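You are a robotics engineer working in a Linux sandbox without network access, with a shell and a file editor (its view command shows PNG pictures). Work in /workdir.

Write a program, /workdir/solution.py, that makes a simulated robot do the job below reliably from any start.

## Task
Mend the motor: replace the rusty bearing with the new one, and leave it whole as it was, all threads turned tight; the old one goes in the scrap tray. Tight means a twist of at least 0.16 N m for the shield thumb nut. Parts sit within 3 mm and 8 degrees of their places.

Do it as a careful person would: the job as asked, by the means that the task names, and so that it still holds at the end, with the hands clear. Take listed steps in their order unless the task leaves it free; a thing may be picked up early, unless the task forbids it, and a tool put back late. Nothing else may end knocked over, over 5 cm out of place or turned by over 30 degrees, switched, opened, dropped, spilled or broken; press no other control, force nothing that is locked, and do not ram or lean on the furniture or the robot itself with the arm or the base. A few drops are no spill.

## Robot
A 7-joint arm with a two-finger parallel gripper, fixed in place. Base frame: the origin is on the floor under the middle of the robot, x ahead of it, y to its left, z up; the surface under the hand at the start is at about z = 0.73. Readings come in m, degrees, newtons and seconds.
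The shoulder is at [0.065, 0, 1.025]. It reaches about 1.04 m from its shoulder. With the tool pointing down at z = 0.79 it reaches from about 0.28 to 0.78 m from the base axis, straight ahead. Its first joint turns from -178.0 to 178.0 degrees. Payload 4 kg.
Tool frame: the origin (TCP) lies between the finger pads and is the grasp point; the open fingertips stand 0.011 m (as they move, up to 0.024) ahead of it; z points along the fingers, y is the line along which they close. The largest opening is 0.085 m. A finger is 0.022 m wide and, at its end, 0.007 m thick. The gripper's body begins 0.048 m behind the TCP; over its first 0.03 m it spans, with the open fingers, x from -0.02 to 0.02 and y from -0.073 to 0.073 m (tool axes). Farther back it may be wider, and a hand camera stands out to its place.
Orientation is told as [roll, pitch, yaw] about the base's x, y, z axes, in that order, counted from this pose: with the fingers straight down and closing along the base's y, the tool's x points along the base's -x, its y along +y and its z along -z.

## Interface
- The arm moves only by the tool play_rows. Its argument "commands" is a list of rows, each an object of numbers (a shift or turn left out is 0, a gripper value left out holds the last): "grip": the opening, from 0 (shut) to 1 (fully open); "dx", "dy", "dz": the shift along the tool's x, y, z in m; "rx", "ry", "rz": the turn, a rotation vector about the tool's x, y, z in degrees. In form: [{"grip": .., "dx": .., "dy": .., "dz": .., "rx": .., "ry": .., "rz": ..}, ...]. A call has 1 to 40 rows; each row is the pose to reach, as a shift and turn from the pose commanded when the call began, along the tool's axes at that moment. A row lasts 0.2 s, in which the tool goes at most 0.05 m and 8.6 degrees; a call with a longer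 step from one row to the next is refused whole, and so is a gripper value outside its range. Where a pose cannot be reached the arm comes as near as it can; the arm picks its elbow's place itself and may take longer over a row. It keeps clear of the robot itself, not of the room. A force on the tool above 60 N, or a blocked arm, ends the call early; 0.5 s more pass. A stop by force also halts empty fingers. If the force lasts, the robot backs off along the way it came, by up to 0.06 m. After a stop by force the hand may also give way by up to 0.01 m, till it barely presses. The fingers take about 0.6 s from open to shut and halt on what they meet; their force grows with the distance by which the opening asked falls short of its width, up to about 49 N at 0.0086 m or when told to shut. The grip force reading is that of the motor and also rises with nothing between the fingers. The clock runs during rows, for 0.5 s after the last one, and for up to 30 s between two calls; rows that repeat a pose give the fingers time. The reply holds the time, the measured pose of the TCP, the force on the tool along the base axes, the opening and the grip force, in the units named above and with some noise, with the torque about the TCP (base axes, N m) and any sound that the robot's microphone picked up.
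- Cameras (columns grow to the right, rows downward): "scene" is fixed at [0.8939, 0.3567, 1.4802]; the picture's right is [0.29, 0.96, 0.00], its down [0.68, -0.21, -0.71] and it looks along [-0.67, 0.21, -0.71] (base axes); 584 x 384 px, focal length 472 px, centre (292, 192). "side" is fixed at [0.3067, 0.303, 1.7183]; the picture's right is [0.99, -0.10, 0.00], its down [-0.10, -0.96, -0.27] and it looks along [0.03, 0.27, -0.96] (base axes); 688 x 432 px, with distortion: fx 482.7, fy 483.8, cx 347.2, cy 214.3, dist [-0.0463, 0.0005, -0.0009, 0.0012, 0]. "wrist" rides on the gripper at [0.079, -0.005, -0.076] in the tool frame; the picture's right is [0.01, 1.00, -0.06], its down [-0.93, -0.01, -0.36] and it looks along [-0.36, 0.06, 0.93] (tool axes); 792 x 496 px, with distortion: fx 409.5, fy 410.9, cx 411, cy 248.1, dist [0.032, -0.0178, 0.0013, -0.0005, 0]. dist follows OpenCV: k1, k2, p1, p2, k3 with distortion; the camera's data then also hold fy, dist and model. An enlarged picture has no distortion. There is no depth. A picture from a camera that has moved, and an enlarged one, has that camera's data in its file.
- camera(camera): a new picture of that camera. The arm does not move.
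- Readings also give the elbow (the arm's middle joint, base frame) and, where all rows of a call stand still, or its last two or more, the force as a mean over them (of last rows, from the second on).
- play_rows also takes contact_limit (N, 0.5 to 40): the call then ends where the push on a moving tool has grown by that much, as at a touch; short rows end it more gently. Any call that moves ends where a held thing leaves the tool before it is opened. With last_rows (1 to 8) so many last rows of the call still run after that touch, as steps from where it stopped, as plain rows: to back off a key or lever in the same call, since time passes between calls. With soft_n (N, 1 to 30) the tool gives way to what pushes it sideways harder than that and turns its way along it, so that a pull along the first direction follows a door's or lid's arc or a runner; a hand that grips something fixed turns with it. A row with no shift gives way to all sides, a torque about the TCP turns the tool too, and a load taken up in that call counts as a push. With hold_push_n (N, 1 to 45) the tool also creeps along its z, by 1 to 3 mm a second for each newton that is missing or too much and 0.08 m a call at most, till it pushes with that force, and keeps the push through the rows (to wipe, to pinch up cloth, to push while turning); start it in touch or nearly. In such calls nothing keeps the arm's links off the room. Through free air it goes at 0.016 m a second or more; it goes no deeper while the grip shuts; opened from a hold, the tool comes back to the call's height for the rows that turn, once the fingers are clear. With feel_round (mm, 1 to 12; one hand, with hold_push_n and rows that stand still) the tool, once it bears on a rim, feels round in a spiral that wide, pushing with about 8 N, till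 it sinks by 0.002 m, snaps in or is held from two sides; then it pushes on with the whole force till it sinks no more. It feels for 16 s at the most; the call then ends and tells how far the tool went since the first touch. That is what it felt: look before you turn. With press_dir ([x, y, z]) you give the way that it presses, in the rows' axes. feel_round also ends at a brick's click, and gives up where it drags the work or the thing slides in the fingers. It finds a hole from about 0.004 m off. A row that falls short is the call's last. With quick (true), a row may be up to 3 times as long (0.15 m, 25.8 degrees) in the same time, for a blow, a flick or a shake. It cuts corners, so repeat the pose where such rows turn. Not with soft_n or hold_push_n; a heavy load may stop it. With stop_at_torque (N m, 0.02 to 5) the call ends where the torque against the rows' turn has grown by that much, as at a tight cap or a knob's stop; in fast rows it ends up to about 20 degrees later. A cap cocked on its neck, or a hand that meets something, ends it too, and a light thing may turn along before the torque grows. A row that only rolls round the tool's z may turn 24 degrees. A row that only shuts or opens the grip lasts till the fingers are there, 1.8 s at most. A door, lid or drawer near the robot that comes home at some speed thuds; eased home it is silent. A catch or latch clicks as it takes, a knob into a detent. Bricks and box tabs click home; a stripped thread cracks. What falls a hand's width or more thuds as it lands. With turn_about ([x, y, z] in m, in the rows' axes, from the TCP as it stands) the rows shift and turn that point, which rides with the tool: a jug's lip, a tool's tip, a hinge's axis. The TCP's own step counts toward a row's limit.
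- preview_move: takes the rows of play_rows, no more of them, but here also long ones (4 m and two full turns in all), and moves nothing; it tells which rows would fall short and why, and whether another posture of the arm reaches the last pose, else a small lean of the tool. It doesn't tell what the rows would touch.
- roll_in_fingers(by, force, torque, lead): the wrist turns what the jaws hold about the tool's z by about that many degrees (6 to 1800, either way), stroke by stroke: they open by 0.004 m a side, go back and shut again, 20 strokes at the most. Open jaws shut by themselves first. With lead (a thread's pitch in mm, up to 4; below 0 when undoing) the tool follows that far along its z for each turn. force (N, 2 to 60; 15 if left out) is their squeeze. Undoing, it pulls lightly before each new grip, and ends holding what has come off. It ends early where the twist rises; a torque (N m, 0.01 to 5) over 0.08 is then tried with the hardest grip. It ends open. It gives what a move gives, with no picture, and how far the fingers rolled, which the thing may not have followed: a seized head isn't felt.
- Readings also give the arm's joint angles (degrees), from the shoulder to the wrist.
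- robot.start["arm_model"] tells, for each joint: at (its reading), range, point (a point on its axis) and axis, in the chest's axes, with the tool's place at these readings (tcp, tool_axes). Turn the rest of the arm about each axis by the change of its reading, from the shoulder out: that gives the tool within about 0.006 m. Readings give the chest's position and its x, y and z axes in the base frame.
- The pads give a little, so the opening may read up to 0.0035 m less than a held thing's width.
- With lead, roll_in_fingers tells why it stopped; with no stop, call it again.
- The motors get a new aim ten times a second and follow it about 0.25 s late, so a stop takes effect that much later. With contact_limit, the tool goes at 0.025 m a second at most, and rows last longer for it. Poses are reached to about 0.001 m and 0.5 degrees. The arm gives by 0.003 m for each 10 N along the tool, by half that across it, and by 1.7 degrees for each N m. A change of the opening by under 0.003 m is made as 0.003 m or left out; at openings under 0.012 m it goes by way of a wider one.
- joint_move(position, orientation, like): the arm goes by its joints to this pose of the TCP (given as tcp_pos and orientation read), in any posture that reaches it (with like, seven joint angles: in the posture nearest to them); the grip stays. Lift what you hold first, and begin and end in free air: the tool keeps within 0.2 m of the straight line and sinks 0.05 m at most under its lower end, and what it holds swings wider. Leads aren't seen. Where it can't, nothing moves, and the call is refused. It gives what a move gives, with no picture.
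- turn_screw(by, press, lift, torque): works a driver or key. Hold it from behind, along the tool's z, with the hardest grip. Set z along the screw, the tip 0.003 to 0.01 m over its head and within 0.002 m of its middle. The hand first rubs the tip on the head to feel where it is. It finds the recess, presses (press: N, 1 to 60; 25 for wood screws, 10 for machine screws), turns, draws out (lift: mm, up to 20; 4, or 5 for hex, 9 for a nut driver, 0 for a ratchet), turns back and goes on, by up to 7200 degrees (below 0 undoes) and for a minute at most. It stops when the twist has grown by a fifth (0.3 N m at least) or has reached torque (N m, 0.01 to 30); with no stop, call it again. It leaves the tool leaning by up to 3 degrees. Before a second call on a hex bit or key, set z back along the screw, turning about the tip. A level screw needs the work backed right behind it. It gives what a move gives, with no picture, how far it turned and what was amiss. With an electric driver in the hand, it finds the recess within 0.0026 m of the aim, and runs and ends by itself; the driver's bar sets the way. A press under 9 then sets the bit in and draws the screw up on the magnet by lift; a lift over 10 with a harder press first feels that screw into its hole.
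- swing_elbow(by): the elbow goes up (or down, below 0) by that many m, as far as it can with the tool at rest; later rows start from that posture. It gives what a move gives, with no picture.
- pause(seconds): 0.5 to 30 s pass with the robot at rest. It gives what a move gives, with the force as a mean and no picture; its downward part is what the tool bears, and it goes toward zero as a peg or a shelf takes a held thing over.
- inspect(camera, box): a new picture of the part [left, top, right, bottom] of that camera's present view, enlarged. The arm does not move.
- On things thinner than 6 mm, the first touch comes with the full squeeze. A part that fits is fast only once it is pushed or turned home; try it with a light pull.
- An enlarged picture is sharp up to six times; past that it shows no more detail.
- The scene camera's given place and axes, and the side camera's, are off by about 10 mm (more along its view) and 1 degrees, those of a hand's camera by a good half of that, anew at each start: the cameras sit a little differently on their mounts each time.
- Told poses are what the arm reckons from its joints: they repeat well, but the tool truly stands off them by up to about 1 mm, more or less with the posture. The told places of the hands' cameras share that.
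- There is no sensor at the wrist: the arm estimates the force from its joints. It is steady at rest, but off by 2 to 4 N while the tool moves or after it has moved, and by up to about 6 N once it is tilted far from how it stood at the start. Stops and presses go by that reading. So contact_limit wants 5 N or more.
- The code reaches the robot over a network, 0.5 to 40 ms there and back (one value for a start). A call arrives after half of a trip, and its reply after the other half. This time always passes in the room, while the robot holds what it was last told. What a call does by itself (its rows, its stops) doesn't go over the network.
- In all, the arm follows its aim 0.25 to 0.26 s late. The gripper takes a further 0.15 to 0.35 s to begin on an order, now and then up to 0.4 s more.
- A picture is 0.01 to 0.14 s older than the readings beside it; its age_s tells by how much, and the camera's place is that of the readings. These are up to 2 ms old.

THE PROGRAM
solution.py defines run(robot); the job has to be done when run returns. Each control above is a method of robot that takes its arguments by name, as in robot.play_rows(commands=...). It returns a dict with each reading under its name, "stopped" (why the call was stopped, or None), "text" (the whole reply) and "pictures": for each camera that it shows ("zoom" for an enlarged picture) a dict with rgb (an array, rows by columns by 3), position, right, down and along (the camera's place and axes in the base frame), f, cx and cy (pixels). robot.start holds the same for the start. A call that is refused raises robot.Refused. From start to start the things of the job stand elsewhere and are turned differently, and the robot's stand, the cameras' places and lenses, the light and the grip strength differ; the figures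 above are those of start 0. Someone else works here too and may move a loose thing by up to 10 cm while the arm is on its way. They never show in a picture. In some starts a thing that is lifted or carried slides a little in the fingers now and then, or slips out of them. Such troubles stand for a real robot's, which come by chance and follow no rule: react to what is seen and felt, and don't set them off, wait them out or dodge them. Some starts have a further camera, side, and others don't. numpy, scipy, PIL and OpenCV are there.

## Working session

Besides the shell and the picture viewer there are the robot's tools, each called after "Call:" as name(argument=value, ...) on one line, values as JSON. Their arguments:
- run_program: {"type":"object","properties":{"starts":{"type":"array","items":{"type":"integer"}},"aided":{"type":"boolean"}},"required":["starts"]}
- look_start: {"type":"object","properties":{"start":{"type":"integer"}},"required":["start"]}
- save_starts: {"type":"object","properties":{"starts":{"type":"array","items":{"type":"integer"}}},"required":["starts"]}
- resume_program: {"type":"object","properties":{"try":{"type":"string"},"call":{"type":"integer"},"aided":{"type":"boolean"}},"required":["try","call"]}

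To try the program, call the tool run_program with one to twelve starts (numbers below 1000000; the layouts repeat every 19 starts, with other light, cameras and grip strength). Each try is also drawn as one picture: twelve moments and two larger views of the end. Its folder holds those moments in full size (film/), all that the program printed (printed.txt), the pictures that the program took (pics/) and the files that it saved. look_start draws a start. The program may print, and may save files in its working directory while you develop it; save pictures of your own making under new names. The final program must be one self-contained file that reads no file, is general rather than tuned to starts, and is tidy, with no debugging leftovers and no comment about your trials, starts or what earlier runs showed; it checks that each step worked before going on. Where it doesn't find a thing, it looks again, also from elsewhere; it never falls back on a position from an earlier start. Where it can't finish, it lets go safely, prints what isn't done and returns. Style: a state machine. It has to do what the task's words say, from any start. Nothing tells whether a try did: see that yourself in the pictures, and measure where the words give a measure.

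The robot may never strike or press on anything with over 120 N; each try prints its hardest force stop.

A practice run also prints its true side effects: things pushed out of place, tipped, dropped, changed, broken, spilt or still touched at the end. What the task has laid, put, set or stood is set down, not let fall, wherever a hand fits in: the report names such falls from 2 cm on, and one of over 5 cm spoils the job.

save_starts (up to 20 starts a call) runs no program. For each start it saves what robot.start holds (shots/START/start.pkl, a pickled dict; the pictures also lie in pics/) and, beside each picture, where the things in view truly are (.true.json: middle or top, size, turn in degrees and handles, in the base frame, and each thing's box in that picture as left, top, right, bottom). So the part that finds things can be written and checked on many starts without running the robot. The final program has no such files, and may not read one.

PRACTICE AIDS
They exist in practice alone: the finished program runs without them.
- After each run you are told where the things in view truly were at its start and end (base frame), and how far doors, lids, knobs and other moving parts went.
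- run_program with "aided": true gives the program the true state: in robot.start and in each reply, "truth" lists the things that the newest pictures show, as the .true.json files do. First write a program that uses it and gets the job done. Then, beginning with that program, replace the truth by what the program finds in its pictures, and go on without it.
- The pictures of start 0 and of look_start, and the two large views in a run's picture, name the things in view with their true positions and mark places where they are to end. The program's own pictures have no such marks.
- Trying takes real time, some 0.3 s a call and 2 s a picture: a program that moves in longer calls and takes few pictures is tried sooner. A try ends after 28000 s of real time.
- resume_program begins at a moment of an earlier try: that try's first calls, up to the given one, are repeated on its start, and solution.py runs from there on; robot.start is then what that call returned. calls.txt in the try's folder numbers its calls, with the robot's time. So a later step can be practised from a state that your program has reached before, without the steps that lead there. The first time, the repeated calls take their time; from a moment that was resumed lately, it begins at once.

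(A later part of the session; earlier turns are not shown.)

Call:
run_program(starts=[112,113,114,115,116,117,118,100,102,105], aided=true)

```text
start 112: the program ran to its end; ended at 1624 s after 1047 calls; force stops 0; side effects: none; picture: runs/029_start112/film.png
truly, at the start (base frame, m): new bearing middle [0.491, 0.391, 0.749], turned 4.0 degrees; motor end shield middle [0.331, 0.479, 0.812], turned 4.0 degrees; motor fan middle [0.331, 0.485, 0.839], turned 4.0 degrees; shield thumb nut middle [0.27, 0.474, 0.815], turned 4.0 degrees; shaft cap middle [0.331, 0.479, 0.869], turned 4.0 degrees; motor scrap top [0.611, 0.4, 0.748], turned 4.0 degrees; fan motor middle [0.331, 0.479, 0.808], turned 4.0 degrees; motor job board middle [0.332, 0.469, 0.738], turned 4.0 degrees
truly, at the end (base frame, m): new bearing middle [0.331, 0.479, 0.811], turned -8.0 degrees; motor end shield middle [0.331, 0.48, 0.812], turned 4.0 degrees; motor fan middle [0.331, 0.486, 0.839], turned 4.0 degrees; shield thumb nut middle [0.269, 0.475, 0.815], turned -28.0 degrees; shaft cap middle [0.331, 0.479, 0.869], turned 79.0 degrees; rusty bearing middle [0.612, 0.401, 0.753], turned 97.0 degrees; motor scrap top [0.611, 0.4, 0.748], turned 4.0 degrees; fan motor middle [0.331, 0.479, 0.808], turned 4.0 degrees; motor job board middle [0.332, 0.469, 0.738], turned 4.0 degrees; scrap tray middle [0.611, 0.4, 0.756], turned 4.0 degrees; motor leaflet middle [0.427, 0.824, 0.865], turned 4.0 degrees
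PARK, cap: test drop
FETCH, cap: it is not to be seen
FETCH, cap: it is not to be seen
TAKE_OFF, shield: stopped in row 1: the held thing left the tool; the commanded pose is now the measured one
FETCH, new bearing: test drop
MOUNT, cap: test drop
TURN_UP, cap: stopped in row 6: the held thing left the tool; the commanded pose is now the measured one
The motor is mended.
sim 1623.9 real 2449 calls 1047 pics 226

start 113: the program ran to its end; ended at 775 s after 411 calls; force stops 0; side effects: motor worn was dropped, not set down; picture: runs/029_start113/film.png
truly, at the start (base frame, m): new bearing middle [0.286, -0.502, 0.739], turned -97.0 degrees; motor end shield middle [0.398, -0.359, 0.796], turned -97.0 degrees; motor fan middle [0.404, -0.36, 0.82], turned -97.0 degrees; shield thumb nut middle [0.392, -0.414, 0.798], turned -97.0 degrees; shaft cap middle [0.398, -0.359, 0.848], turned -97.0 degrees; motor scrap top [0.272, -0.622, 0.738], turned -97.0 degrees; fan motor middle [0.398, -0.359, 0.792], turned -97.0 degrees; motor job board middle [0.389, -0.358, 0.729], turned -97.0 degrees; blue shirt middle [0.637, 0.098, 0.771], its own corners (two of the hem, then the upper outer ends) [[0.634, 0.004, 0.73], [0.619, 0.111, 0.729], [0.755, 0.003, 0.739], [0.569, 0.036, 0.728]], the middle of its top edge [0.682, 0.204, 0.732], 12% lying open; motor leaflet middle [0.696, -0.443, 0.856], turned -102.0 degrees
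truly, at the end (base frame, m): new bearing middle [0.286, -0.502, 0.739], turned -97.0 degrees; motor end shield middle [0.507, -0.191, 0.744], turned -97.0 degrees; motor fan middle [0.353, -0.163, 0.755], turned -97.0 degrees; shield thumb nut middle [0.347, -0.483, 0.742], turned -143.0 degrees; shield thumb nut middle [0.418, -0.491, 0.742], turned -163.0 degrees; shaft cap middle [0.275, -0.443, 0.741], turned -87.0 degrees; rusty bearing middle [0.271, -0.591, 0.743], turned -94.0 degrees; motor scrap top [0.272, -0.622, 0.738], turned -97.0 degrees; fan motor middle [0.398, -0.359, 0.792], turned -97.0 degrees; motor job board middle [0.389, -0.358, 0.729], turned -97.0 degrees; scrap tray middle [0.272, -0.622, 0.745], turned -97.0 degrees
PARK, fan: test drop
DISCARD, rusty bearing: test drop
FETCH, rusty bearing: it is not to be seen
FETCH, rusty bearing: it is not to be seen
FETCH, rusty bearing: it is not to be seen
Not done: the new bearing is not in place; the shield is not in place; the first nut is not in place; the second nut is not in place; the fan is not in place; the cap is not in place; the rusty bearing is not in the tray
sim 775.5 real 1167 calls 411 pics 97

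start 114: the program ran to its end; ended at 1431 s after 820 calls; force stops 0; side effects: none; picture: runs/029_start114/film.png
truly, at the start (base frame, m): new bearing middle [0.418, 0.512, 0.747], turned 9.0 degrees; motor end shield middle [0.254, 0.585, 0.806], turned 9.0 degrees; motor fan middle [0.253, 0.592, 0.831], turned 9.0 degrees; shield thumb nut middle [0.197, 0.576, 0.81], turned 120.0 degrees; shield thumb nut middle [0.311, 0.595, 0.809], turned -115.0 degrees; shaft cap middle [0.254, 0.585, 0.859], turned 9.0 degrees; motor scrap top [0.533, 0.531, 0.746], turned 9.0 degrees; fan motor middle [0.254, 0.585, 0.802], turned 9.0 degrees
truly, at the end (base frame, m): new bearing middle [0.255, 0.586, 0.805], turned 9.0 degrees; motor end shield middle [0.255, 0.587, 0.806], turned 9.0 degrees; motor fan middle [0.254, 0.593, 0.831], turned 9.0 degrees; shield thumb nut middle [0.198, 0.577, 0.808], turned -48.0 degrees; shield thumb nut middle [0.312, 0.595, 0.808], turned -44.0 degrees; shaft cap middle [0.255, 0.586, 0.859], turned -4.0 degrees; rusty bearing middle [0.536, 0.531, 0.751], turned 99.0 degrees; motor scrap top [0.534, 0.531, 0.746], turned 9.0 degrees; fan motor middle [0.255, 0.586, 0.802], turned 9.0 degrees; motor job board middle [0.256, 0.576, 0.736], turned 9.0 degrees; scrap tray middle [0.534, 0.531, 0.752], turned 9.0 degrees; motor leaflet middle [0.227, 0.923, 0.863], turned -2.0 degrees
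PARK, first nut: test drop
PARK, shield: test drop
MOUNT, shield: test drop
The motor is mended.
sim 1431.3 real 2427 calls 815 pics 144

start 115: the program ran to its end; ended at 550 s after 309 calls; force stops 0; side effects: motor shield is still touched; picture: runs/029_start115/film.png
truly, at the start (base frame, m): new bearing middle [0.235, 0.486, 0.745], turned 57.0 degrees; motor end shield middle [0.083, 0.636, 0.819], turned 15.0 degrees; motor fan middle [0.082, 0.643, 0.846], turned 15.0 degrees; shield thumb nut middle [0.024, 0.621, 0.824], turned -38.0 degrees; shield thumb nut middle [0.143, 0.652, 0.822], turned 15.0 degrees; shaft cap middle [0.083, 0.636, 0.876], turned 15.0 degrees; motor scrap top [0.368, 0.616, 0.755], turned 15.0 degrees; fan motor middle [0.083, 0.636, 0.815], turned 15.0 degrees
truly, at the end (base frame, m): new bearing middle [0.235, 0.486, 0.745], turned 57.0 degrees; motor end shield middle [-0.132, 0.662, 0.872], turned -110.0 degrees; motor fan middle [-0.074, 0.504, 0.774], turned 15.0 degrees; shield thumb nut middle [0.29, 0.595, 0.763], turned -165.0 degrees; shield thumb nut middle [0.227, 0.628, 0.76], turned -80.0 degrees; shaft cap middle [0.22, 0.561, 0.759], turned 101.0 degrees; rusty bearing middle [0.083, 0.635, 0.818], turned 15.0 degrees; motor scrap top [0.368, 0.617, 0.755], turned 15.0 degrees; fan motor middle [0.083, 0.635, 0.815], turned 15.0 degrees; motor job board middle [0.086, 0.628, 0.746], turned 15.0 degrees; blue shirt middle [-0.429, 0.689, 0.787], its own corners (two of the hem, then the upper outer ends) [[-0.341, 0.721, 0.747], [-0.435, 0.668, 0.745], [-0.385, 0.834, 0.755], [-0.347, 0.649, 0.745]], the middle of its top edge [-0.545, 0.692, 0.748], 12% lying open;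 washing basket middle [-0.443, 0.709, 0.779], turned 105.0 degrees; motor leaflet middle [0.111, 0.932, 0.873], turned 21.0 degrees
PARK, first nut: test drop
PARK, shield: test drop
PARK, shield: the move left the arm's reach
RECOVER, shield: the move left the arm's reach
RECOVER, shield: the move left the arm's reach
RECOVER, shield: the move left the arm's reach
Not done: the new bearing is not in place; the shield is not in place; the first nut is not in place; the second nut is not in place; the fan is not in place; the cap is not in place; the rusty bearing is not in the tray
GIVE_UP, shield: the move left the arm's reach
sim 549.5 real 807 calls 309 pics 66

start 116: the program ran to its end; ended at 791 s after 498 calls; force stops 0; side effects: none; picture: runs/029_start116/film.png
truly, at the start (base frame, m): new bearing middle [0.584, 0.349, 0.745], turned -8.0 degrees; motor end shield middle [0.451, 0.468, 0.807], turned -8.0 degrees; motor fan middle [0.452, 0.475, 0.833], turned -8.0 degrees; shield thumb nut middle [0.511, 0.46, 0.81], turned -8.0 degrees; shaft cap middle [0.451, 0.468, 0.863], turned -8.0 degrees; motor scrap top [0.7, 0.332, 0.744], turned -8.0 degrees; fan motor middle [0.451, 0.468, 0.803], turned -8.0 degrees; motor job board middle [0.45, 0.458, 0.734], turned -8.0 degrees; scrap tray middle [0.7, 0.332, 0.751], turned -8.0 degrees
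truly, at the end (base frame, m): new bearing middle [0.452, 0.468, 0.806], turned -8.0 degrees; motor end shield middle [0.452, 0.468, 0.807], turned -9.0 degrees; motor fan middle [0.264, 0.391, 0.762], turned -8.0 degrees; shield thumb nut middle [0.383, 0.455, 0.754], turned 41.0 degrees; shield thumb nut middle [0.623, 0.424, 0.748], turned 175.0 degrees; shaft cap middle [0.584, 0.42, 0.747], turned 22.0 degrees; rusty bearing middle [0.7, 0.332, 0.749], turned 85.0 degrees; motor scrap top [0.7, 0.332, 0.744], turned -8.0 degrees; fan motor middle [0.451, 0.468, 0.803], turned -8.0 degrees; motor job board middle [0.45, 0.458, 0.734], turned -8.0 degrees; motor leaflet middle [0.425, 0.763, 0.861], turned -13.0 degrees; scrap tray middle [0.7, 0.332, 0.751], turned -8.0 degrees
MOUNT, first nut: test drop
FETCH, first nut: the fingers met something on their way down
FETCH, first nut: the fingers met something on their way down
FETCH, first nut: the fingers met something on their way down
Not done: the first nut is not in place; the second nut is not in place; the fan is not in place; the cap is not in place
sim 790.7 real 1238 calls 498 pics 106

start 117: the program ran to its end; ended at 1406 s after 826 calls; force stops 0; side effects: none; picture: runs/029_start117/film.png
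truly, at the start (base frame, m): new bearing middle [0.532, 0.345, 0.755], turned -3.0 degrees; motor end shield middle [0.378, 0.449, 0.818], turned -3.0 degrees; motor fan middle [0.378, 0.456, 0.845], turned -3.0 degrees; shield thumb nut middle [0.316, 0.452, 0.822], turned 143.0 degrees; shaft cap middle [0.378, 0.449, 0.876], turned -3.0 degrees; motor scrap top [0.657, 0.346, 0.754], turned -177.0 degrees; blue shirt middle [-0.095, 0.654, 0.786], its own corners (two of the hem, then the upper outer ends) [[-0.001, 0.658, 0.746], [-0.106, 0.636, 0.744], [-0.008, 0.779, 0.754], [-0.029, 0.591, 0.744]], the middle of its top edge [-0.204, 0.692, 0.747], 12% lying open
truly, at the end (base frame, m): new bearing middle [0.378, 0.449, 0.817], turned -2.0 degrees; motor end shield middle [0.378, 0.449, 0.818], turned 177.0 degrees; motor fan middle [0.378, 0.456, 0.845], turned -2.0 degrees; shield thumb nut middle [0.316, 0.452, 0.821], turned 152.0 degrees; shaft cap middle [0.378, 0.449, 0.876], turned -12.0 degrees; rusty bearing middle [0.656, 0.347, 0.759], turned -130.0 degrees; motor scrap top [0.655, 0.347, 0.754], turned -176.0 degrees; fan motor middle [0.378, 0.449, 0.814], turned -3.0 degrees; motor job board middle [0.377, 0.439, 0.744], turned -3.0 degrees; motor leaflet middle [0.363, 0.721, 0.871], turned 0.0 degrees; scrap tray middle [0.655, 0.347, 0.761], turned -176.0 degrees
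PARK, second nut: test drop
TURN_UP, second nut: stopped in row 8: the held thing left the tool; the commanded pose is now the measured one
PARK, shield: test drop
DISCARD, rusty bearing: test drop
MOUNT, first nut: it has slid in the fingers
The motor is mended.
sim 1406.3 real 2226 calls 826 pics 150

start 118: the program ran to its end; ended at 1184 s after 722 calls; force stops 0; side effects: none; picture: runs/029_start118/film.png
truly, at the start (base frame, m): new bearing middle [0.455, 0.327, 0.751], turned -3.0 degrees; motor end shield middle [0.303, 0.433, 0.814], turned -3.0 degrees; motor fan middle [0.303, 0.44, 0.841], turned -3.0 degrees; shield thumb nut middle [0.241, 0.436, 0.817], turned -3.0 degrees; shield thumb nut middle [0.364, 0.43, 0.818], turned 11.0 degrees; shaft cap middle [0.303, 0.433, 0.871], turned -3.0 degrees; motor scrap top [0.585, 0.326, 0.75], turned -167.0 degrees; fan motor middle [0.303, 0.433, 0.81], turned -3.0 degrees; blue shirt middle [-0.17, 0.638, 0.782], its own corners (two of the hem, then the upper outer ends) [[-0.076, 0.642, 0.742], [-0.181, 0.62, 0.74], [-0.083, 0.763, 0.751], [-0.104, 0.575, 0.74]], the middle of its top edge [-0.279, 0.676, 0.744], 12% lying open; motor job board middle [0.302, 0.423, 0.741], turned -3.0 degrees; washing basket middle [-0.177, 0.661, 0.777], turned 87.0 degrees
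truly, at the end (base frame, m): new bearing middle [0.303, 0.434, 0.813], turned -3.0 degrees; motor end shield middle [0.303, 0.434, 0.814], turned -3.0 degrees; motor fan middle [0.303, 0.441, 0.841], turned -3.0 degrees; shield thumb nut middle [0.241, 0.436, 0.817], turned -138.0 degrees; shield thumb nut middle [0.364, 0.43, 0.817], turned -93.0 degrees; shaft cap middle [0.303, 0.433, 0.871], turned -15.0 degrees; rusty bearing middle [0.587, 0.325, 0.756], turned 103.0 degrees; motor scrap top [0.586, 0.326, 0.75], turned -167.0 degrees; fan motor middle [0.303, 0.433, 0.81], turned -3.0 degrees; motor job board middle [0.302, 0.423, 0.741], turned -3.0 degrees; motor leaflet middle [0.32, 0.752, 0.868], turned -3.0 degrees; scrap tray middle [0.586, 0.326, 0.758], turned -167.0 degrees
MOUNT, second nut: test drop
MOUNT, fan: test drop
The motor is mended.
sim 1184.2 real 1922 calls 722 pics 131

start 100: the program ran to its end; ended at 1361 s after 817 calls; force stops 0; side effects: none; picture: runs/029_start100/film.png
truly, at the start (base frame, m): new bearing middle [0.352, 0.492, 0.749], turned 12.0 degrees; motor end shield middle [0.178, 0.554, 0.809], turned 12.0 degrees; motor fan middle [0.176, 0.56, 0.835], turned 12.0 degrees; shield thumb nut middle [0.235, 0.566, 0.814], turned 176.0 degrees; shaft cap middle [0.178, 0.554, 0.864], turned 12.0 degrees; motor scrap top [0.486, 0.514, 0.748], turned 4.0 degrees; fan motor middle [0.178, 0.554, 0.805], turned 12.0 degrees; motor job board middle [0.18, 0.544, 0.739], turned 12.0 degrees
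truly, at the end (base frame, m): new bearing middle [0.178, 0.553, 0.808], turned 16.0 degrees; motor end shield middle [0.177, 0.553, 0.809], turned 11.0 degrees; motor fan middle [0.176, 0.559, 0.835], turned 12.0 degrees; shield thumb nut middle [0.12, 0.541, 0.812], turned 8.0 degrees; shield thumb nut middle [0.235, 0.565, 0.812], turned -98.0 degrees; shaft cap middle [0.178, 0.553, 0.864], turned -3.0 degrees; rusty bearing middle [0.487, 0.513, 0.753], turned 94.0 degrees; motor scrap top [0.486, 0.513, 0.748], turned 4.0 degrees; fan motor middle [0.178, 0.553, 0.805], turned 12.0 degrees; motor job board middle [0.18, 0.544, 0.739], turned 12.0 degrees; scrap tray middle [0.486, 0.513, 0.755], turned 4.0 degrees; motor leaflet middle [0.21, 0.912, 0.866], turned 5.0 degrees
PARK, fan: test drop
MOUNT, shield: test drop
FETCH, second nut: test drop
SECURE, cap: it does not sit home
The motor is mended.
sim 1360.7 real 2196 calls 817 pics 149

start 102: the program ran to its end; ended at 217 s after 197 calls; force stops 0; side effects: none; picture: runs/029_start102/film.png
truly, at the start (base frame, m): new bearing middle [0.532, 0.406, 0.753], turned 5.0 degrees; motor end shield middle [0.367, 0.487, 0.812], turned 5.0 degrees; motor fan middle [0.367, 0.494, 0.837], turned 5.0 degrees; shield thumb nut middle [0.309, 0.483, 0.815], turned 5.0 degrees; shield thumb nut middle [0.425, 0.492, 0.817], turned -18.0 degrees; shaft cap middle [0.367, 0.487, 0.866], turned 5.0 degrees; motor scrap top [0.652, 0.403, 0.752], turned -177.0 degrees; blue shirt middle [-0.128, 0.632, 0.784], its own corners (two of the hem, then the upper outer ends) [[-0.035, 0.647, 0.744], [-0.137, 0.612, 0.742], [-0.058, 0.767, 0.752], [-0.054, 0.578, 0.742]], the middle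 of its top edge [-0.24, 0.655, 0.745], 12% lying open; washing basket middle [-0.138, 0.653, 0.78], turned 95.0 degrees; fan motor middle [0.367, 0.487, 0.808], turned 5.0 degrees; motor job board middle [0.368, 0.478, 0.742], turned 5.0 degrees
truly, at the end (base frame, m): new bearing middle [0.532, 0.406, 0.753], turned 5.0 degrees; motor end shield middle [0.367, 0.487, 0.812], turned 5.0 degrees; motor fan middle [0.199, 0.382, 0.77], turned 0.0 degrees; shield thumb nut middle [0.309, 0.483, 0.815], turned 5.0 degrees; shield thumb nut middle [0.425, 0.492, 0.817], turned -18.0 degrees; shaft cap middle [0.266, 0.358, 0.781], turned 14.0 degrees; rusty bearing middle [0.367, 0.487, 0.811], turned 5.0 degrees; motor scrap top [0.652, 0.403, 0.752], turned -177.0 degrees; motor leaflet middle [0.407, 0.766, 0.869], turned 1.0 degrees; fan motor middle [0.367, 0.487, 0.808], turned 5.0 degrees; motor job board middle [0.368, 0.478, 0.742], turned 5.0 degrees; scrap tray middle [0.652, 0.403, 0.76], turned -177.0 degrees
PARK, cap: test drop
PARK, fan: test drop
FETCH, cap: the hand met something
FETCH, cap: the hand met something
FETCH, cap: the place is out of reach
Not done: the new bearing is not in place; the fan is not in place; the cap is not in place; the rusty bearing is not in the tray
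sim 217.0 real 263 calls 197 pics 58

start 105: the program ran to its end; ended at 1205 s after 669 calls; force stops 0; side effects: motor worn was dropped, not set down; picture: runs/029_start105/film.png
truly, at the start (base frame, m): new bearing middle [0.191, -0.61, 0.753], turned -105.0 degrees; motor end shield middle [0.321, -0.492, 0.812], turned -105.0 degrees; motor fan middle [0.327, -0.493, 0.837], turned -105.0 degrees; shield thumb nut middle [0.307, -0.547, 0.816], turned -153.0 degrees; shaft cap middle [0.321, -0.492, 0.866], turned -105.0 degrees; motor scrap top [0.162, -0.722, 0.752], turned -105.0 degrees; fan motor middle [0.321, -0.492, 0.808], turned -105.0 degrees; motor job board middle [0.312, -0.489, 0.743], turned -105.0 degrees
truly, at the end (base frame, m): new bearing middle [0.322, -0.492, 0.811], turned -90.0 degrees; motor end shield middle [0.322, -0.492, 0.812], turned -105.0 degrees; motor fan middle [0.328, -0.493, 0.837], turned -98.0 degrees; shield thumb nut middle [0.336, -0.436, 0.815], turned -48.0 degrees; shield thumb nut middle [0.307, -0.547, 0.815], turned -95.0 degrees; shaft cap middle [0.322, -0.492, 0.866], turned -41.0 degrees; rusty bearing middle [0.158, -0.719, 0.757], turned 141.0 degrees; motor scrap top [0.162, -0.722, 0.752], turned -105.0 degrees; fan motor middle [0.322, -0.492, 0.808], turned -104.0 degrees; motor job board middle [0.312, -0.489, 0.743], turned -105.0 degrees; motor leaflet middle [0.621, -0.541, 0.87], turned -113.0 degrees; scrap tray middle [0.162, -0.722, 0.759], turned -105.0 degrees
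DISCARD, rusty bearing: test drop
The motor is mended.
sim 1205.1 real 2074 calls 669 pics 118
```

```bash
cd /workdir && ls && ls src dev && wc -l src/* && cat build.sh
```

```text
__pycache__
build.sh
dev
pics
runs
shots
solution.py
src
start0
dev:
ba.pkl
ba.py
ed.py
exp7.py
exp_drop.py
exp_drop2.py
exp_flip.py
exp_tight.py
inhand.py
lib.py
mont.py
rec.py
src_before_021
src_run025
t1.py
t2.py
t3.py
t4.py
t5.py
t_ask.py
t_att.py
t_col.py
t_fp.py
t_hold.py
t_tray.py
tight.py
track.py
truth.py
vis.py

src:
a_vision.py
b_arm.py
c_job.py
z_debug.py
  455 src/a_vision.py
  192 src/b_arm.py
  870 src/c_job.py
   58 src/z_debug.py
 1575 total
#!/bin/bash
# build.sh [final | "<stop expression>"]
cd /workdir
cat src/a_vision.py src/b_arm.py src/c_job.py > solution.py
if [ "$1" != final ]; then cat src/z_debug.py >> solution.py; echo "STOP = lambda s, name: ${1:-False}" >> solution.py; fi
python3 -m py_compile solution.py && wc -l solution.py
```

```bash
cd /workdir && sed -n 1,440p src/c_job.py
```

```text
# ---------------------------------------------------------------- the job

BENCH_Z = 0.74  # rough height of the work; the true one is measured
TRAY_RADIUS, TRAY_RIM, TRAY_FLOOR = 0.065, 0.021, 0.004
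STROKE, PITCH = 120, 1 * MM  # a wider stroke would swing the knuckles into the shaft
TIGHTENING = 0.3  # N m; much more would turn the whole motor
PRESSING, NUDGING = 50.0, 10.0  # N
CELL = 4 * MM  # of the map of the bench
TRIES, MOST_STEPS = 6, 200
TURNS = np.array(sorted(range(-180, 180, 10), key=abs))
WIDE = (SHIELD, FAN)  # in the hand, these hide the motor from the camera


class Place(Enum):
    MOTOR = auto()
    HAND = auto()
    BENCH = auto()
    TRAY = auto()


class State(Enum):
    FIND_MOTOR = auto()
    CALIBRATE = auto()
    SURVEY = auto()
    CHOOSE = auto()
    TAKE_OFF = auto()
    PARK = auto()
    DISCARD = auto()
    FETCH = auto()
    TURN_UP = auto()
    MOUNT = auto()
    SECURE = auto()
    INSPECT = auto()
    RECOVER = auto()
    GIVE_UP = auto()
    END = auto()


@dataclass(eq=False)
class Part:
    name: str
    shape: Shape
    x: float = 0.0            # where its seat lies along the motor's x, mm
    warm: bool = False        # in colour
    place: Place = Place.MOTOR
    secured: bool = True      # known to sit home and fast
    astray: bool = False      # it fell, and has not been set down since
    twist: float = 0.0        # its heading on the motor, degrees
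    pose: Pose = None         # where it was last known to be
    spot: np.ndarray = None   # where it waits on the bench

    def colour_fits(self, view, pose):
        return self.shape in WIDE or is_warm(view, pose) == self.warm


@dataclass
class Hold:
    """How a part sits in the hand, in tool axes, and how the camera saw it when it was gripped."""
    foot: np.ndarray
    axes: np.ndarray
    seen: tuple = None
    true: bool = True  # it has not slid far enough to want a new grip


class Repair:
    """Each state is the method of its name, and returns the next state."""

    def __init__(self, robot):
        self.robot, self.arm = robot, Arm(robot)
        self.old = Part("rusty bearing", BEARING, warm=True)
        self.new = Part("new bearing", BEARING, place=Place.BENCH, secured=False)
        self.shield, self.fan, self.cap = Part("shield", SHIELD), Part("fan", FAN), Part("cap", CAP)
        self.nuts = [Part("first nut", NUT, -STUD_X, warm=True), Part("second nut", NUT, STUD_X, warm=True)]
        self.stack = [self.new, self.shield, *self.nuts, self.fan, self.cap]
        self.part = self.hold = self.motor = self.tray = self.cells = self.room = None
        self.setbacks = Counter()

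    def run(self):
        state, steps = State.FIND_MOTOR, 0
        while state is not State.END:
            steps += 1
            if steps > MOST_STEPS:
                state = State.GIVE_UP
            try:
                state = getattr(self, state.name.lower())()
            except (Setback, self.robot.Refused) as trouble:
                print(f"{state.name}, {self.part.name if self.part else 'motor'}: {trouble}")
                self.setbacks[state, self.part] += 1
                if state is State.GIVE_UP:
                    return
                state = State.RECOVER if self.setbacks[state, self.part] < TRIES else State.GIVE_UP

    # ------------------------------------------------------------ states

    def find_motor(self):
        """Looks down on one likely place after another till the wrist camera sees the fan."""
        self.arm.grip(FULL_OPENING)
        self.arm.rise(BENCH_Z + 0.29)
        roll = math.copysign(110, self.arm.joints[6])
        for place in self.likely_places():
            axes = hand_axes(place, azimuth(place) + roll, standoff=0.22)
            self.arm.glide(place - 0.22 * axes[:, 2], axes)
            fan = recognise(self.arm.view(), FAN, Pose(place), 0.22,
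                            sizes=np.geomspace(0.8, 1.25, 9), size=0.05)
            if fan:
                self.motor = Pose(at_height(fan.at, BENCH_Z), fan.yaw, fan.size)
                return State.CALIBRATE
        raise Setback("it is not to be seen")

    def calibrate(self):
        """Solves the motor's pose and size and the camera's mount from views and one touch."""
        arm, motor, views = self.arm, self.motor, []
        crown = joined(self.seated(FAN), self.seated(CAP))
        side = math.copysign(1, wrap(heading_of(arm.axes) - azimuth(motor.at)))
        for height, roll, aside in ((0.26, 110, 0.08), (0.21, 110, -0.06), (0.21, 20, 0),
                                    (0.26, -70, 0.08), (0.22, -70, -0.07), (0.195, -70, 0)):
            heading = azimuth(motor.at) + side * roll
            at = at_height(motor.at, BENCH_Z + height) + spin(heading) @ [0, aside, 0]
            arm.glide(at, hand_axes(at, heading))
            view = arm.view()
            fan = recognise(view, FAN, replace(motor, at=motor.point([0, 0, FAN.seat])), 0.04,
                            sizes=np.geomspace(0.8, 1.25, 9), size=0.05)
            if not fan:
                raise Setback("it went out of sight")
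            views.append((arm.close_up(view, joined(crown, PLATE), motor), fan))
        motor = triangulate(views, motor)
        views = [view for view, _ in views]
        motor = fit(views, crown, motor, 3 * MM, z=0.01, yaw=5, size=0.05, mount=True)
        yaws = azimuth(motor.at) + np.arange(-105, 75, 0.5)
        yaw = max(yaws, key=lambda a: sum(v.support(PLATE, replace(motor, yaw=a)) for v in views))
        self.fan.twist = wrap(motor.yaw - yaw, FAN.period)
        edges = joined(moved(crown, yaw=self.fan.twist), PLATE)
        self.motor = fit(views, edges, replace(motor, yaw=yaw), 2 * MM,
                         z=0.01, yaw=2, size=0.02, mount=True)
        arm.grip(CAP.straddle * self.mm)
        self.hover(self.motor.at, BENCH_Z + 0.19 - self.floor)
        if not arm.feel(-0.075 * UP, 2 * MM):
            raise Setback("the cap is not where it was seen")
        top = arm.at[2] - fingertip(arm.width)
        arm.rise(BENCH_Z + 0.19)
        error = top - self.motor.point([0, 0, MOTOR_HEIGHT])[2]
        for view in views:
            view.correct(view.error + np.r_[error * UP @ views[-1].told_axes, 0, 0, 0])
        summit = fit(views, moved(edges, [0, 0, -MOTOR_HEIGHT]),
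                     replace(self.motor, at=at_height(self.motor.at, top)), 2 * MM,
                     yaw=2, size=0.02, mount=True)
        self.motor = replace(summit, at=summit.point([0, 0, -MOTOR_HEIGHT]))
        if min(view.support(edges, self.motor) for view in views) < 0.4:
            raise Setback("its pictures do not agree")
        arm.camera_error = views[0].error
        return State.CHOOSE

    def survey(self):
        """Sees where the loose things stand now, and finds bare bench for the parts still to come off."""
        arm, bare = self.arm, False
        arm.grip(FULL_OPENING)
        for x in (-200, 265):
            middle = self.motor.point([x, 0, 0])
            self.hover(middle, 0.26)
            view = arm.view()
            colours, valid, self.cells = view.from_above(self.motor.at, 0.5, CELL)
            shares = tint(cv2.GaussianBlur(colours, (0, 0), 0.7))
            usual = np.median(shares[valid & (abs(apart(self.cells, self.motor.at) - 0.15) < 0.04)], axis=0)
            bare = bare | valid & (np.linalg.norm(shares - usual, axis=-1) < 0.03)
            self.tray = find_tray(view, middle + TRAY_RIM * UP) or self.tray
            for part in (p for p in self.stack if p.place is Place.BENCH):
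                place, radius = (part.pose.at, 0.12) if part.pose else (middle, 0.25)
                if apart(place, middle) < 0.25:
                    part.pose = self.spot_on_bench(view, part, place, radius) or part.pose
        if self.room is None:
            bare |= apart(self.cells, self.motor.at) < MOTOR_RADIUS * self.mm
            labels, _ = ndimage.label(ndimage.median_filter(bare, 3))
            bare = labels == labels[len(bare) // 2, len(bare) // 2]
            self.room = CELL * (ndimage.distance_transform_edt(bare) - ndimage.distance_transform_edt(~bare))
        if not self.tray:
            self.locate_tray()
        if not self.new.pose and not self.locate(self.new):
            raise Setback("the new bearing is not to be seen")
        waiting = [p for p in (self.fan, self.shield, self.cap, *self.nuts) if p.place is Place.MOTOR]
        for part in waiting:
            part.spot = None
        for part in waiting:
            part.spot = self.free_spot(part)
        return State.TAKE_OFF

    def choose(self):
        """Strips the motor from the top till the old bearing is scrapped, then builds it up."""
        self.part = next((p for p in (*self.stack, self.old) if p.astray), None)
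        if self.part and self.fan.place is not Place.MOTOR:
            return State.FETCH
        if self.old.place is not Place.TRAY:
            self.part = next((p for p in reversed(self.stack) if p.place is Place.MOTOR), self.old)
            if self.part is not self.old:
                return State.SURVEY
            return State.TAKE_OFF if self.part.place is Place.MOTOR else State.FETCH
        self.part = next((p for p in self.stack if not p.secured), None)
        if not self.part:
            return State.INSPECT
        if self.part.place is not Place.MOTOR:
            return State.FETCH
        return State.TAKE_OFF if self.setbacks[State.SECURE, self.part] == 2 else State.SECURE

    def take_off(self):
        part, shape = self.part, self.part.shape
        self.arm.grip(self.opening(shape))
        self.locate_motor()
        part.pose = self.seat(part)
        if not part.secured:
            self.feel_for(part)
            self.arm.shift(5 * MM * UP)
            self.arm.grip(self.opening(shape))
        part.secured = False
        if shape is NUT:
            self.unscrew(part)
        else:
            leaning_out = (azimuth(self.motor.at), 25)  # so the shoulder has strength left to pull
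            self.grasp(part, *(leaning_out if shape is CAP else (self.motor.yaw, 0)))
            self.measure_hold()
            free = self.motor.point([0, 0, SHAFT_TOP + 1])[2] + self.hold.foot[2]
            if not self.slide(free):
                raise Setback("it does not come off")
        part.place = Place.HAND
        self.arm.rise(self.clear_height())
        self.check_grip()
        return self.onward(State.PARK)

    def park(self):
        part = self.part
        if part.spot is None:
            part.spot = self.free_spot(part)
        pose = Pose(part.spot, self.motor.yaw + part.twist, self.motor.size)
        ways = {heading: self.hand_for(pose, heading) for heading in self.motor.yaw + TURNS}
        if not self.set_down(pose, self.roomiest(part, ways)):
            self.room = np.minimum(self.room, apart(self.cells, part.spot) - 0.03)
            part.spot = None
            raise Setback("it does not come to stand")
        self.arm.rise(self.floor + 0.1)
        if not self.spot_on_bench(self.arm.view(), part, part.pose.at, 0.02):
            raise Setback("it does not stand where it was put")
        return State.CHOOSE

    def discard(self):
        self.locate_tray()
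        bearing = azimuth(self.tray.at)
        if not self.set_down(Pose(at_height(self.tray.at, self.floor + TRAY_FLOOR), 0, self.motor.size),
                             bearing + wrap(self.tray.yaw + 90 - bearing, 180)):
            raise Setback("it does not come to lie in the tray")
        self.check_scrapped()
        return State.CHOOSE

    def fetch(self):
        part = self.part
        self.arm.grip(self.opening(part.shape))
        if part.shape in WIDE and not part.astray:
            self.locate_motor()
        if not self.locate(part):
            if self.fan.place is not Place.MOTOR:
                raise Setback("it is not to be seen")
            part.astray, self.part = True, self.fan  # the blades may hide or cover it
            return State.SURVEY
        if part is self.old and apart(part.pose.at, self.tray.at) < 0.04:
            self.check_scrapped()
            return State.CHOOSE
        self.grasp(part, *self.best_grip(part))
        part.astray |= not part.pose.upright()
        if not part.astray:
            self.measure_hold()
        if not self.hold.true:
            raise Setback("it is not where it was seen")
        part.place = Place.HAND
        self.arm.rise(self.clear_height())
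        self.check_grip()
        return self.onward(State.PARK if part.astray else State.MOUNT)

    def turn_up(self):
        """Sets a fallen part down with the hand tipped far over, which gives it a quarter turn."""
        arm, part = self.arm, self.part
        costs = {heading: self.spot_costs(part, fingers_down(heading, 60))
                 + self.spot_costs(part, fingers_down(heading, -10)) for heading in range(0, 360, 30)}
        heading = min(costs, key=lambda h: costs[h].min())
        spot, axes = self.cheapest(costs[heading]), fingers_down(heading, 60)
        at = spot + 0.012 * UP - 0.02 * axes[:, 2]
        self.travel(at + 0.04 * UP, axes)
        if not abs(arm.touch_down(at[2])) < 0.014:
            raise Setback("it does not come to stand")
        part.pose, part.place, self.hold = Pose(spot, 0, self.motor.size), Place.BENCH, None
        arm.grip(self.opening(part.shape))
        arm.rise(self.clear_height())
        return State.CHOOSE

    def mount(self):
        """Lowers the part over its shaft or stud, trying round about where it catches."""
        arm, part, shape = self.arm, self.part, self.part.shape
        if shape not in WIDE:
            self.locate_motor()
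        seat = self.seat(part)
        pin = STUD_TOP if shape is NUT else SHAFT_TOP
        slack = 1.8 * MM if shape is BEARING else 3 * MM
        heading = self.motor.yaw + (STROKE / 2 if shape is NUT else 0)
        goal = replace(seat, at=self.motor.point([part.x, 0, shape.perch]))
        at = self.bring_over(goal, heading, (pin - shape.perch) * self.mm + 0.015)
        if not self.hold.true:
            raise Setback("it has slid in the fingers")
        arm.snapped = False
        for offset in self.offsets():
            if offset.any():
                arm.shift(2 * MM * UP)
                arm.shift(at_height(at + offset, arm.aim[2]) - arm.aim)
            high = arm.touch_down(at[2])
            self.check_grip()
            if high < slack:
                break
        if high >= slack or high < -5 * MM and shape is not BEARING:
            raise Setback("it does not go on")
        if shape is BEARING:
            self.slide(at[2] + (shape.seat - shape.perch) * self.mm + MM)
        arm.grip(self.opening(shape))
        part.place, part.pose, part.spot, self.hold = Place.MOTOR, goal, None, None
        return State.SECURE

    def secure(self):
        """Screws or presses the part home, and proves that by the height of its top."""
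        part, shape = self.part, self.part.shape
        if shape is NUT:
            self.screw_on(part)
            self.tighten(part)
        high = self.feel_for(part)
        if shape in (BEARING, CAP):
            high -= self.arm.press(PRESSING)
        elif shape in WIDE and high > MM:
            high -= self.arm.press(NUDGING)
        self.arm.rise(self.clear_height())
        if not -1.5 * MM < high < (0.6 * MM if shape is CAP and not self.arm.snapped else 1.5 * MM):
            raise Setback("it does not sit home")
        part.secured = True
        return State.CHOOSE

    def inspect(self):
        self.arm.grip(FULL_OPENING)
        self.check_scrapped()
        self.locate_motor()
        self.hover(self.motor.at, 0.25)
        print("The motor is mended.")
        return State.END

    def recover(self):
        """Gets the hand clear. A part still held is set down; a lost one is looked for."""
        if not self.arm.camera_error.any():
            return State.FIND_MOTOR
        arm, part = self.arm, self.part or self.old
        arm.relax()
        if part.place is Place.HAND and self.hold and self.is_gripped():
            arm.rise(self.clear_height())
            return self.onward(State.PARK)
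        self.hold = None
        arm.grip(self.opening(part.shape))
        arm.rise(self.clear_height())
        if part.place is Place.HAND:
            self.lose(part)
            if part.shape in (BEARING, CAP) and apart(arm.at, self.motor.at) < 0.01:
                part.place, part.astray = Place.MOTOR, False  # the shaft may have caught it
        elif part.place is Place.MOTOR and not part.secured:
            with suppress(Setback):
                self.locate_motor()
        return State.CHOOSE

    def give_up(self):
        """Tells what is left to do, sets down what the hand holds and gets clear."""
        undone = [f"the {p.name} is not in place" for p in self.stack if not p.secured]
        if self.old.place is not Place.TRAY:
            undone.append("the rusty bearing is not in the tray")
        print("Not done:", "; ".join(undone) or "the last check")
        self.recover()
        if self.hold:
            self.hover(self.free_spot(self.part))
            self.arm.touch_down(self.floor + self.hold.foot[2])
            self.arm.grip(self.opening(self.part.shape))
            self.arm.rise(self.clear_height())
        return State.END

    def onward(self, usual):
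        """The state that deals with the part in the hand."""
        if not self.part.pose.upright():
            return State.TURN_UP
        return State.DISCARD if self.part is self.old else usual

    # ------------------------------------------------------------ the model of the bench

    @property
    def mm(self):
        """A millimetre of the shapes, in m."""
        return MM * self.motor.size

    @property
    def floor(self):
        return self.motor.at[2]

    @staticmethod
    def seated(shape, twist=0.0):
        return moved(joined(shape.face, shape.detail), [0, 0, shape.seat], twist)

    def seat(self, part):
        return Pose(self.motor.point([part.x, 0, part.shape.seat]),
                    self.motor.yaw + part.twist, self.motor.size)

    def opening(self, shape):
        return shape.waist * self.mm + 0.012

    def lose(self, part):
        """Notes that a part has fallen somewhere under the hand."""
        part.place, part.astray, part.spot = Place.BENCH, True, None
        part.pose = Pose(at_height(self.arm.at, self.floor), part.pose.yaw, self.motor.size)

    def motor_shape(self):
        """How the motor looks from above with the parts that are on it now."""
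        top = self.seated(CAP) if self.cap.place is Place.MOTOR else SHAFT
        for part in (self.fan, self.shield):
            if part.place is Place.MOTOR:
                return replace(part.shape, face=moved(part.shape.face, [0, 0, part.shape.seat], part.twist),
                               detail=joined(PLATE, top, moved(part.shape.detail, [0, 0, part.shape.seat])))
        return replace(SHIELD, face=HOUSING, detail=joined(PLATE, top, STUDS))

    def obstacles(self, but):
        """Everything on the bench, or due to stand there, but one part: (foot, radius, height)."""
        pillars = [(x, y, 40, 5) for x in (-52, 52) for y in (-34, 34)]
        if but.astray and but.place is Place.BENCH and self.fan.place is not Place.MOTOR:
            pillars += [(0, 0, 47, 61), (0, 0, 21, 76 * (self.shield.place is Place.MOTOR)), (0, 0, 6, SHAFT_TOP)]
            pillars += [(nut.x, 0, 11, 77 if nut.place is Place.MOTOR else 68) for nut in self.nuts]
        else:
            pillars += [(0, 0, FAN.radius, MOTOR_HEIGHT)]
        things = [(self.motor.point([x, y, 0]), r * self.mm, h * self.mm) for x, y, r, h in pillars]
        if self.tray:
            things.append((self.tray.at, TRAY_RADIUS, TRAY_RIM))
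        for part in (*self.stack, self.old):
            at = part.pose.at if part.place is Place.BENCH and part.pose else part.spot
            if part is not but and at is not None:
                things.append((at, part.shape.radius * self.mm, part.shape.height * self.mm))
        return things
```

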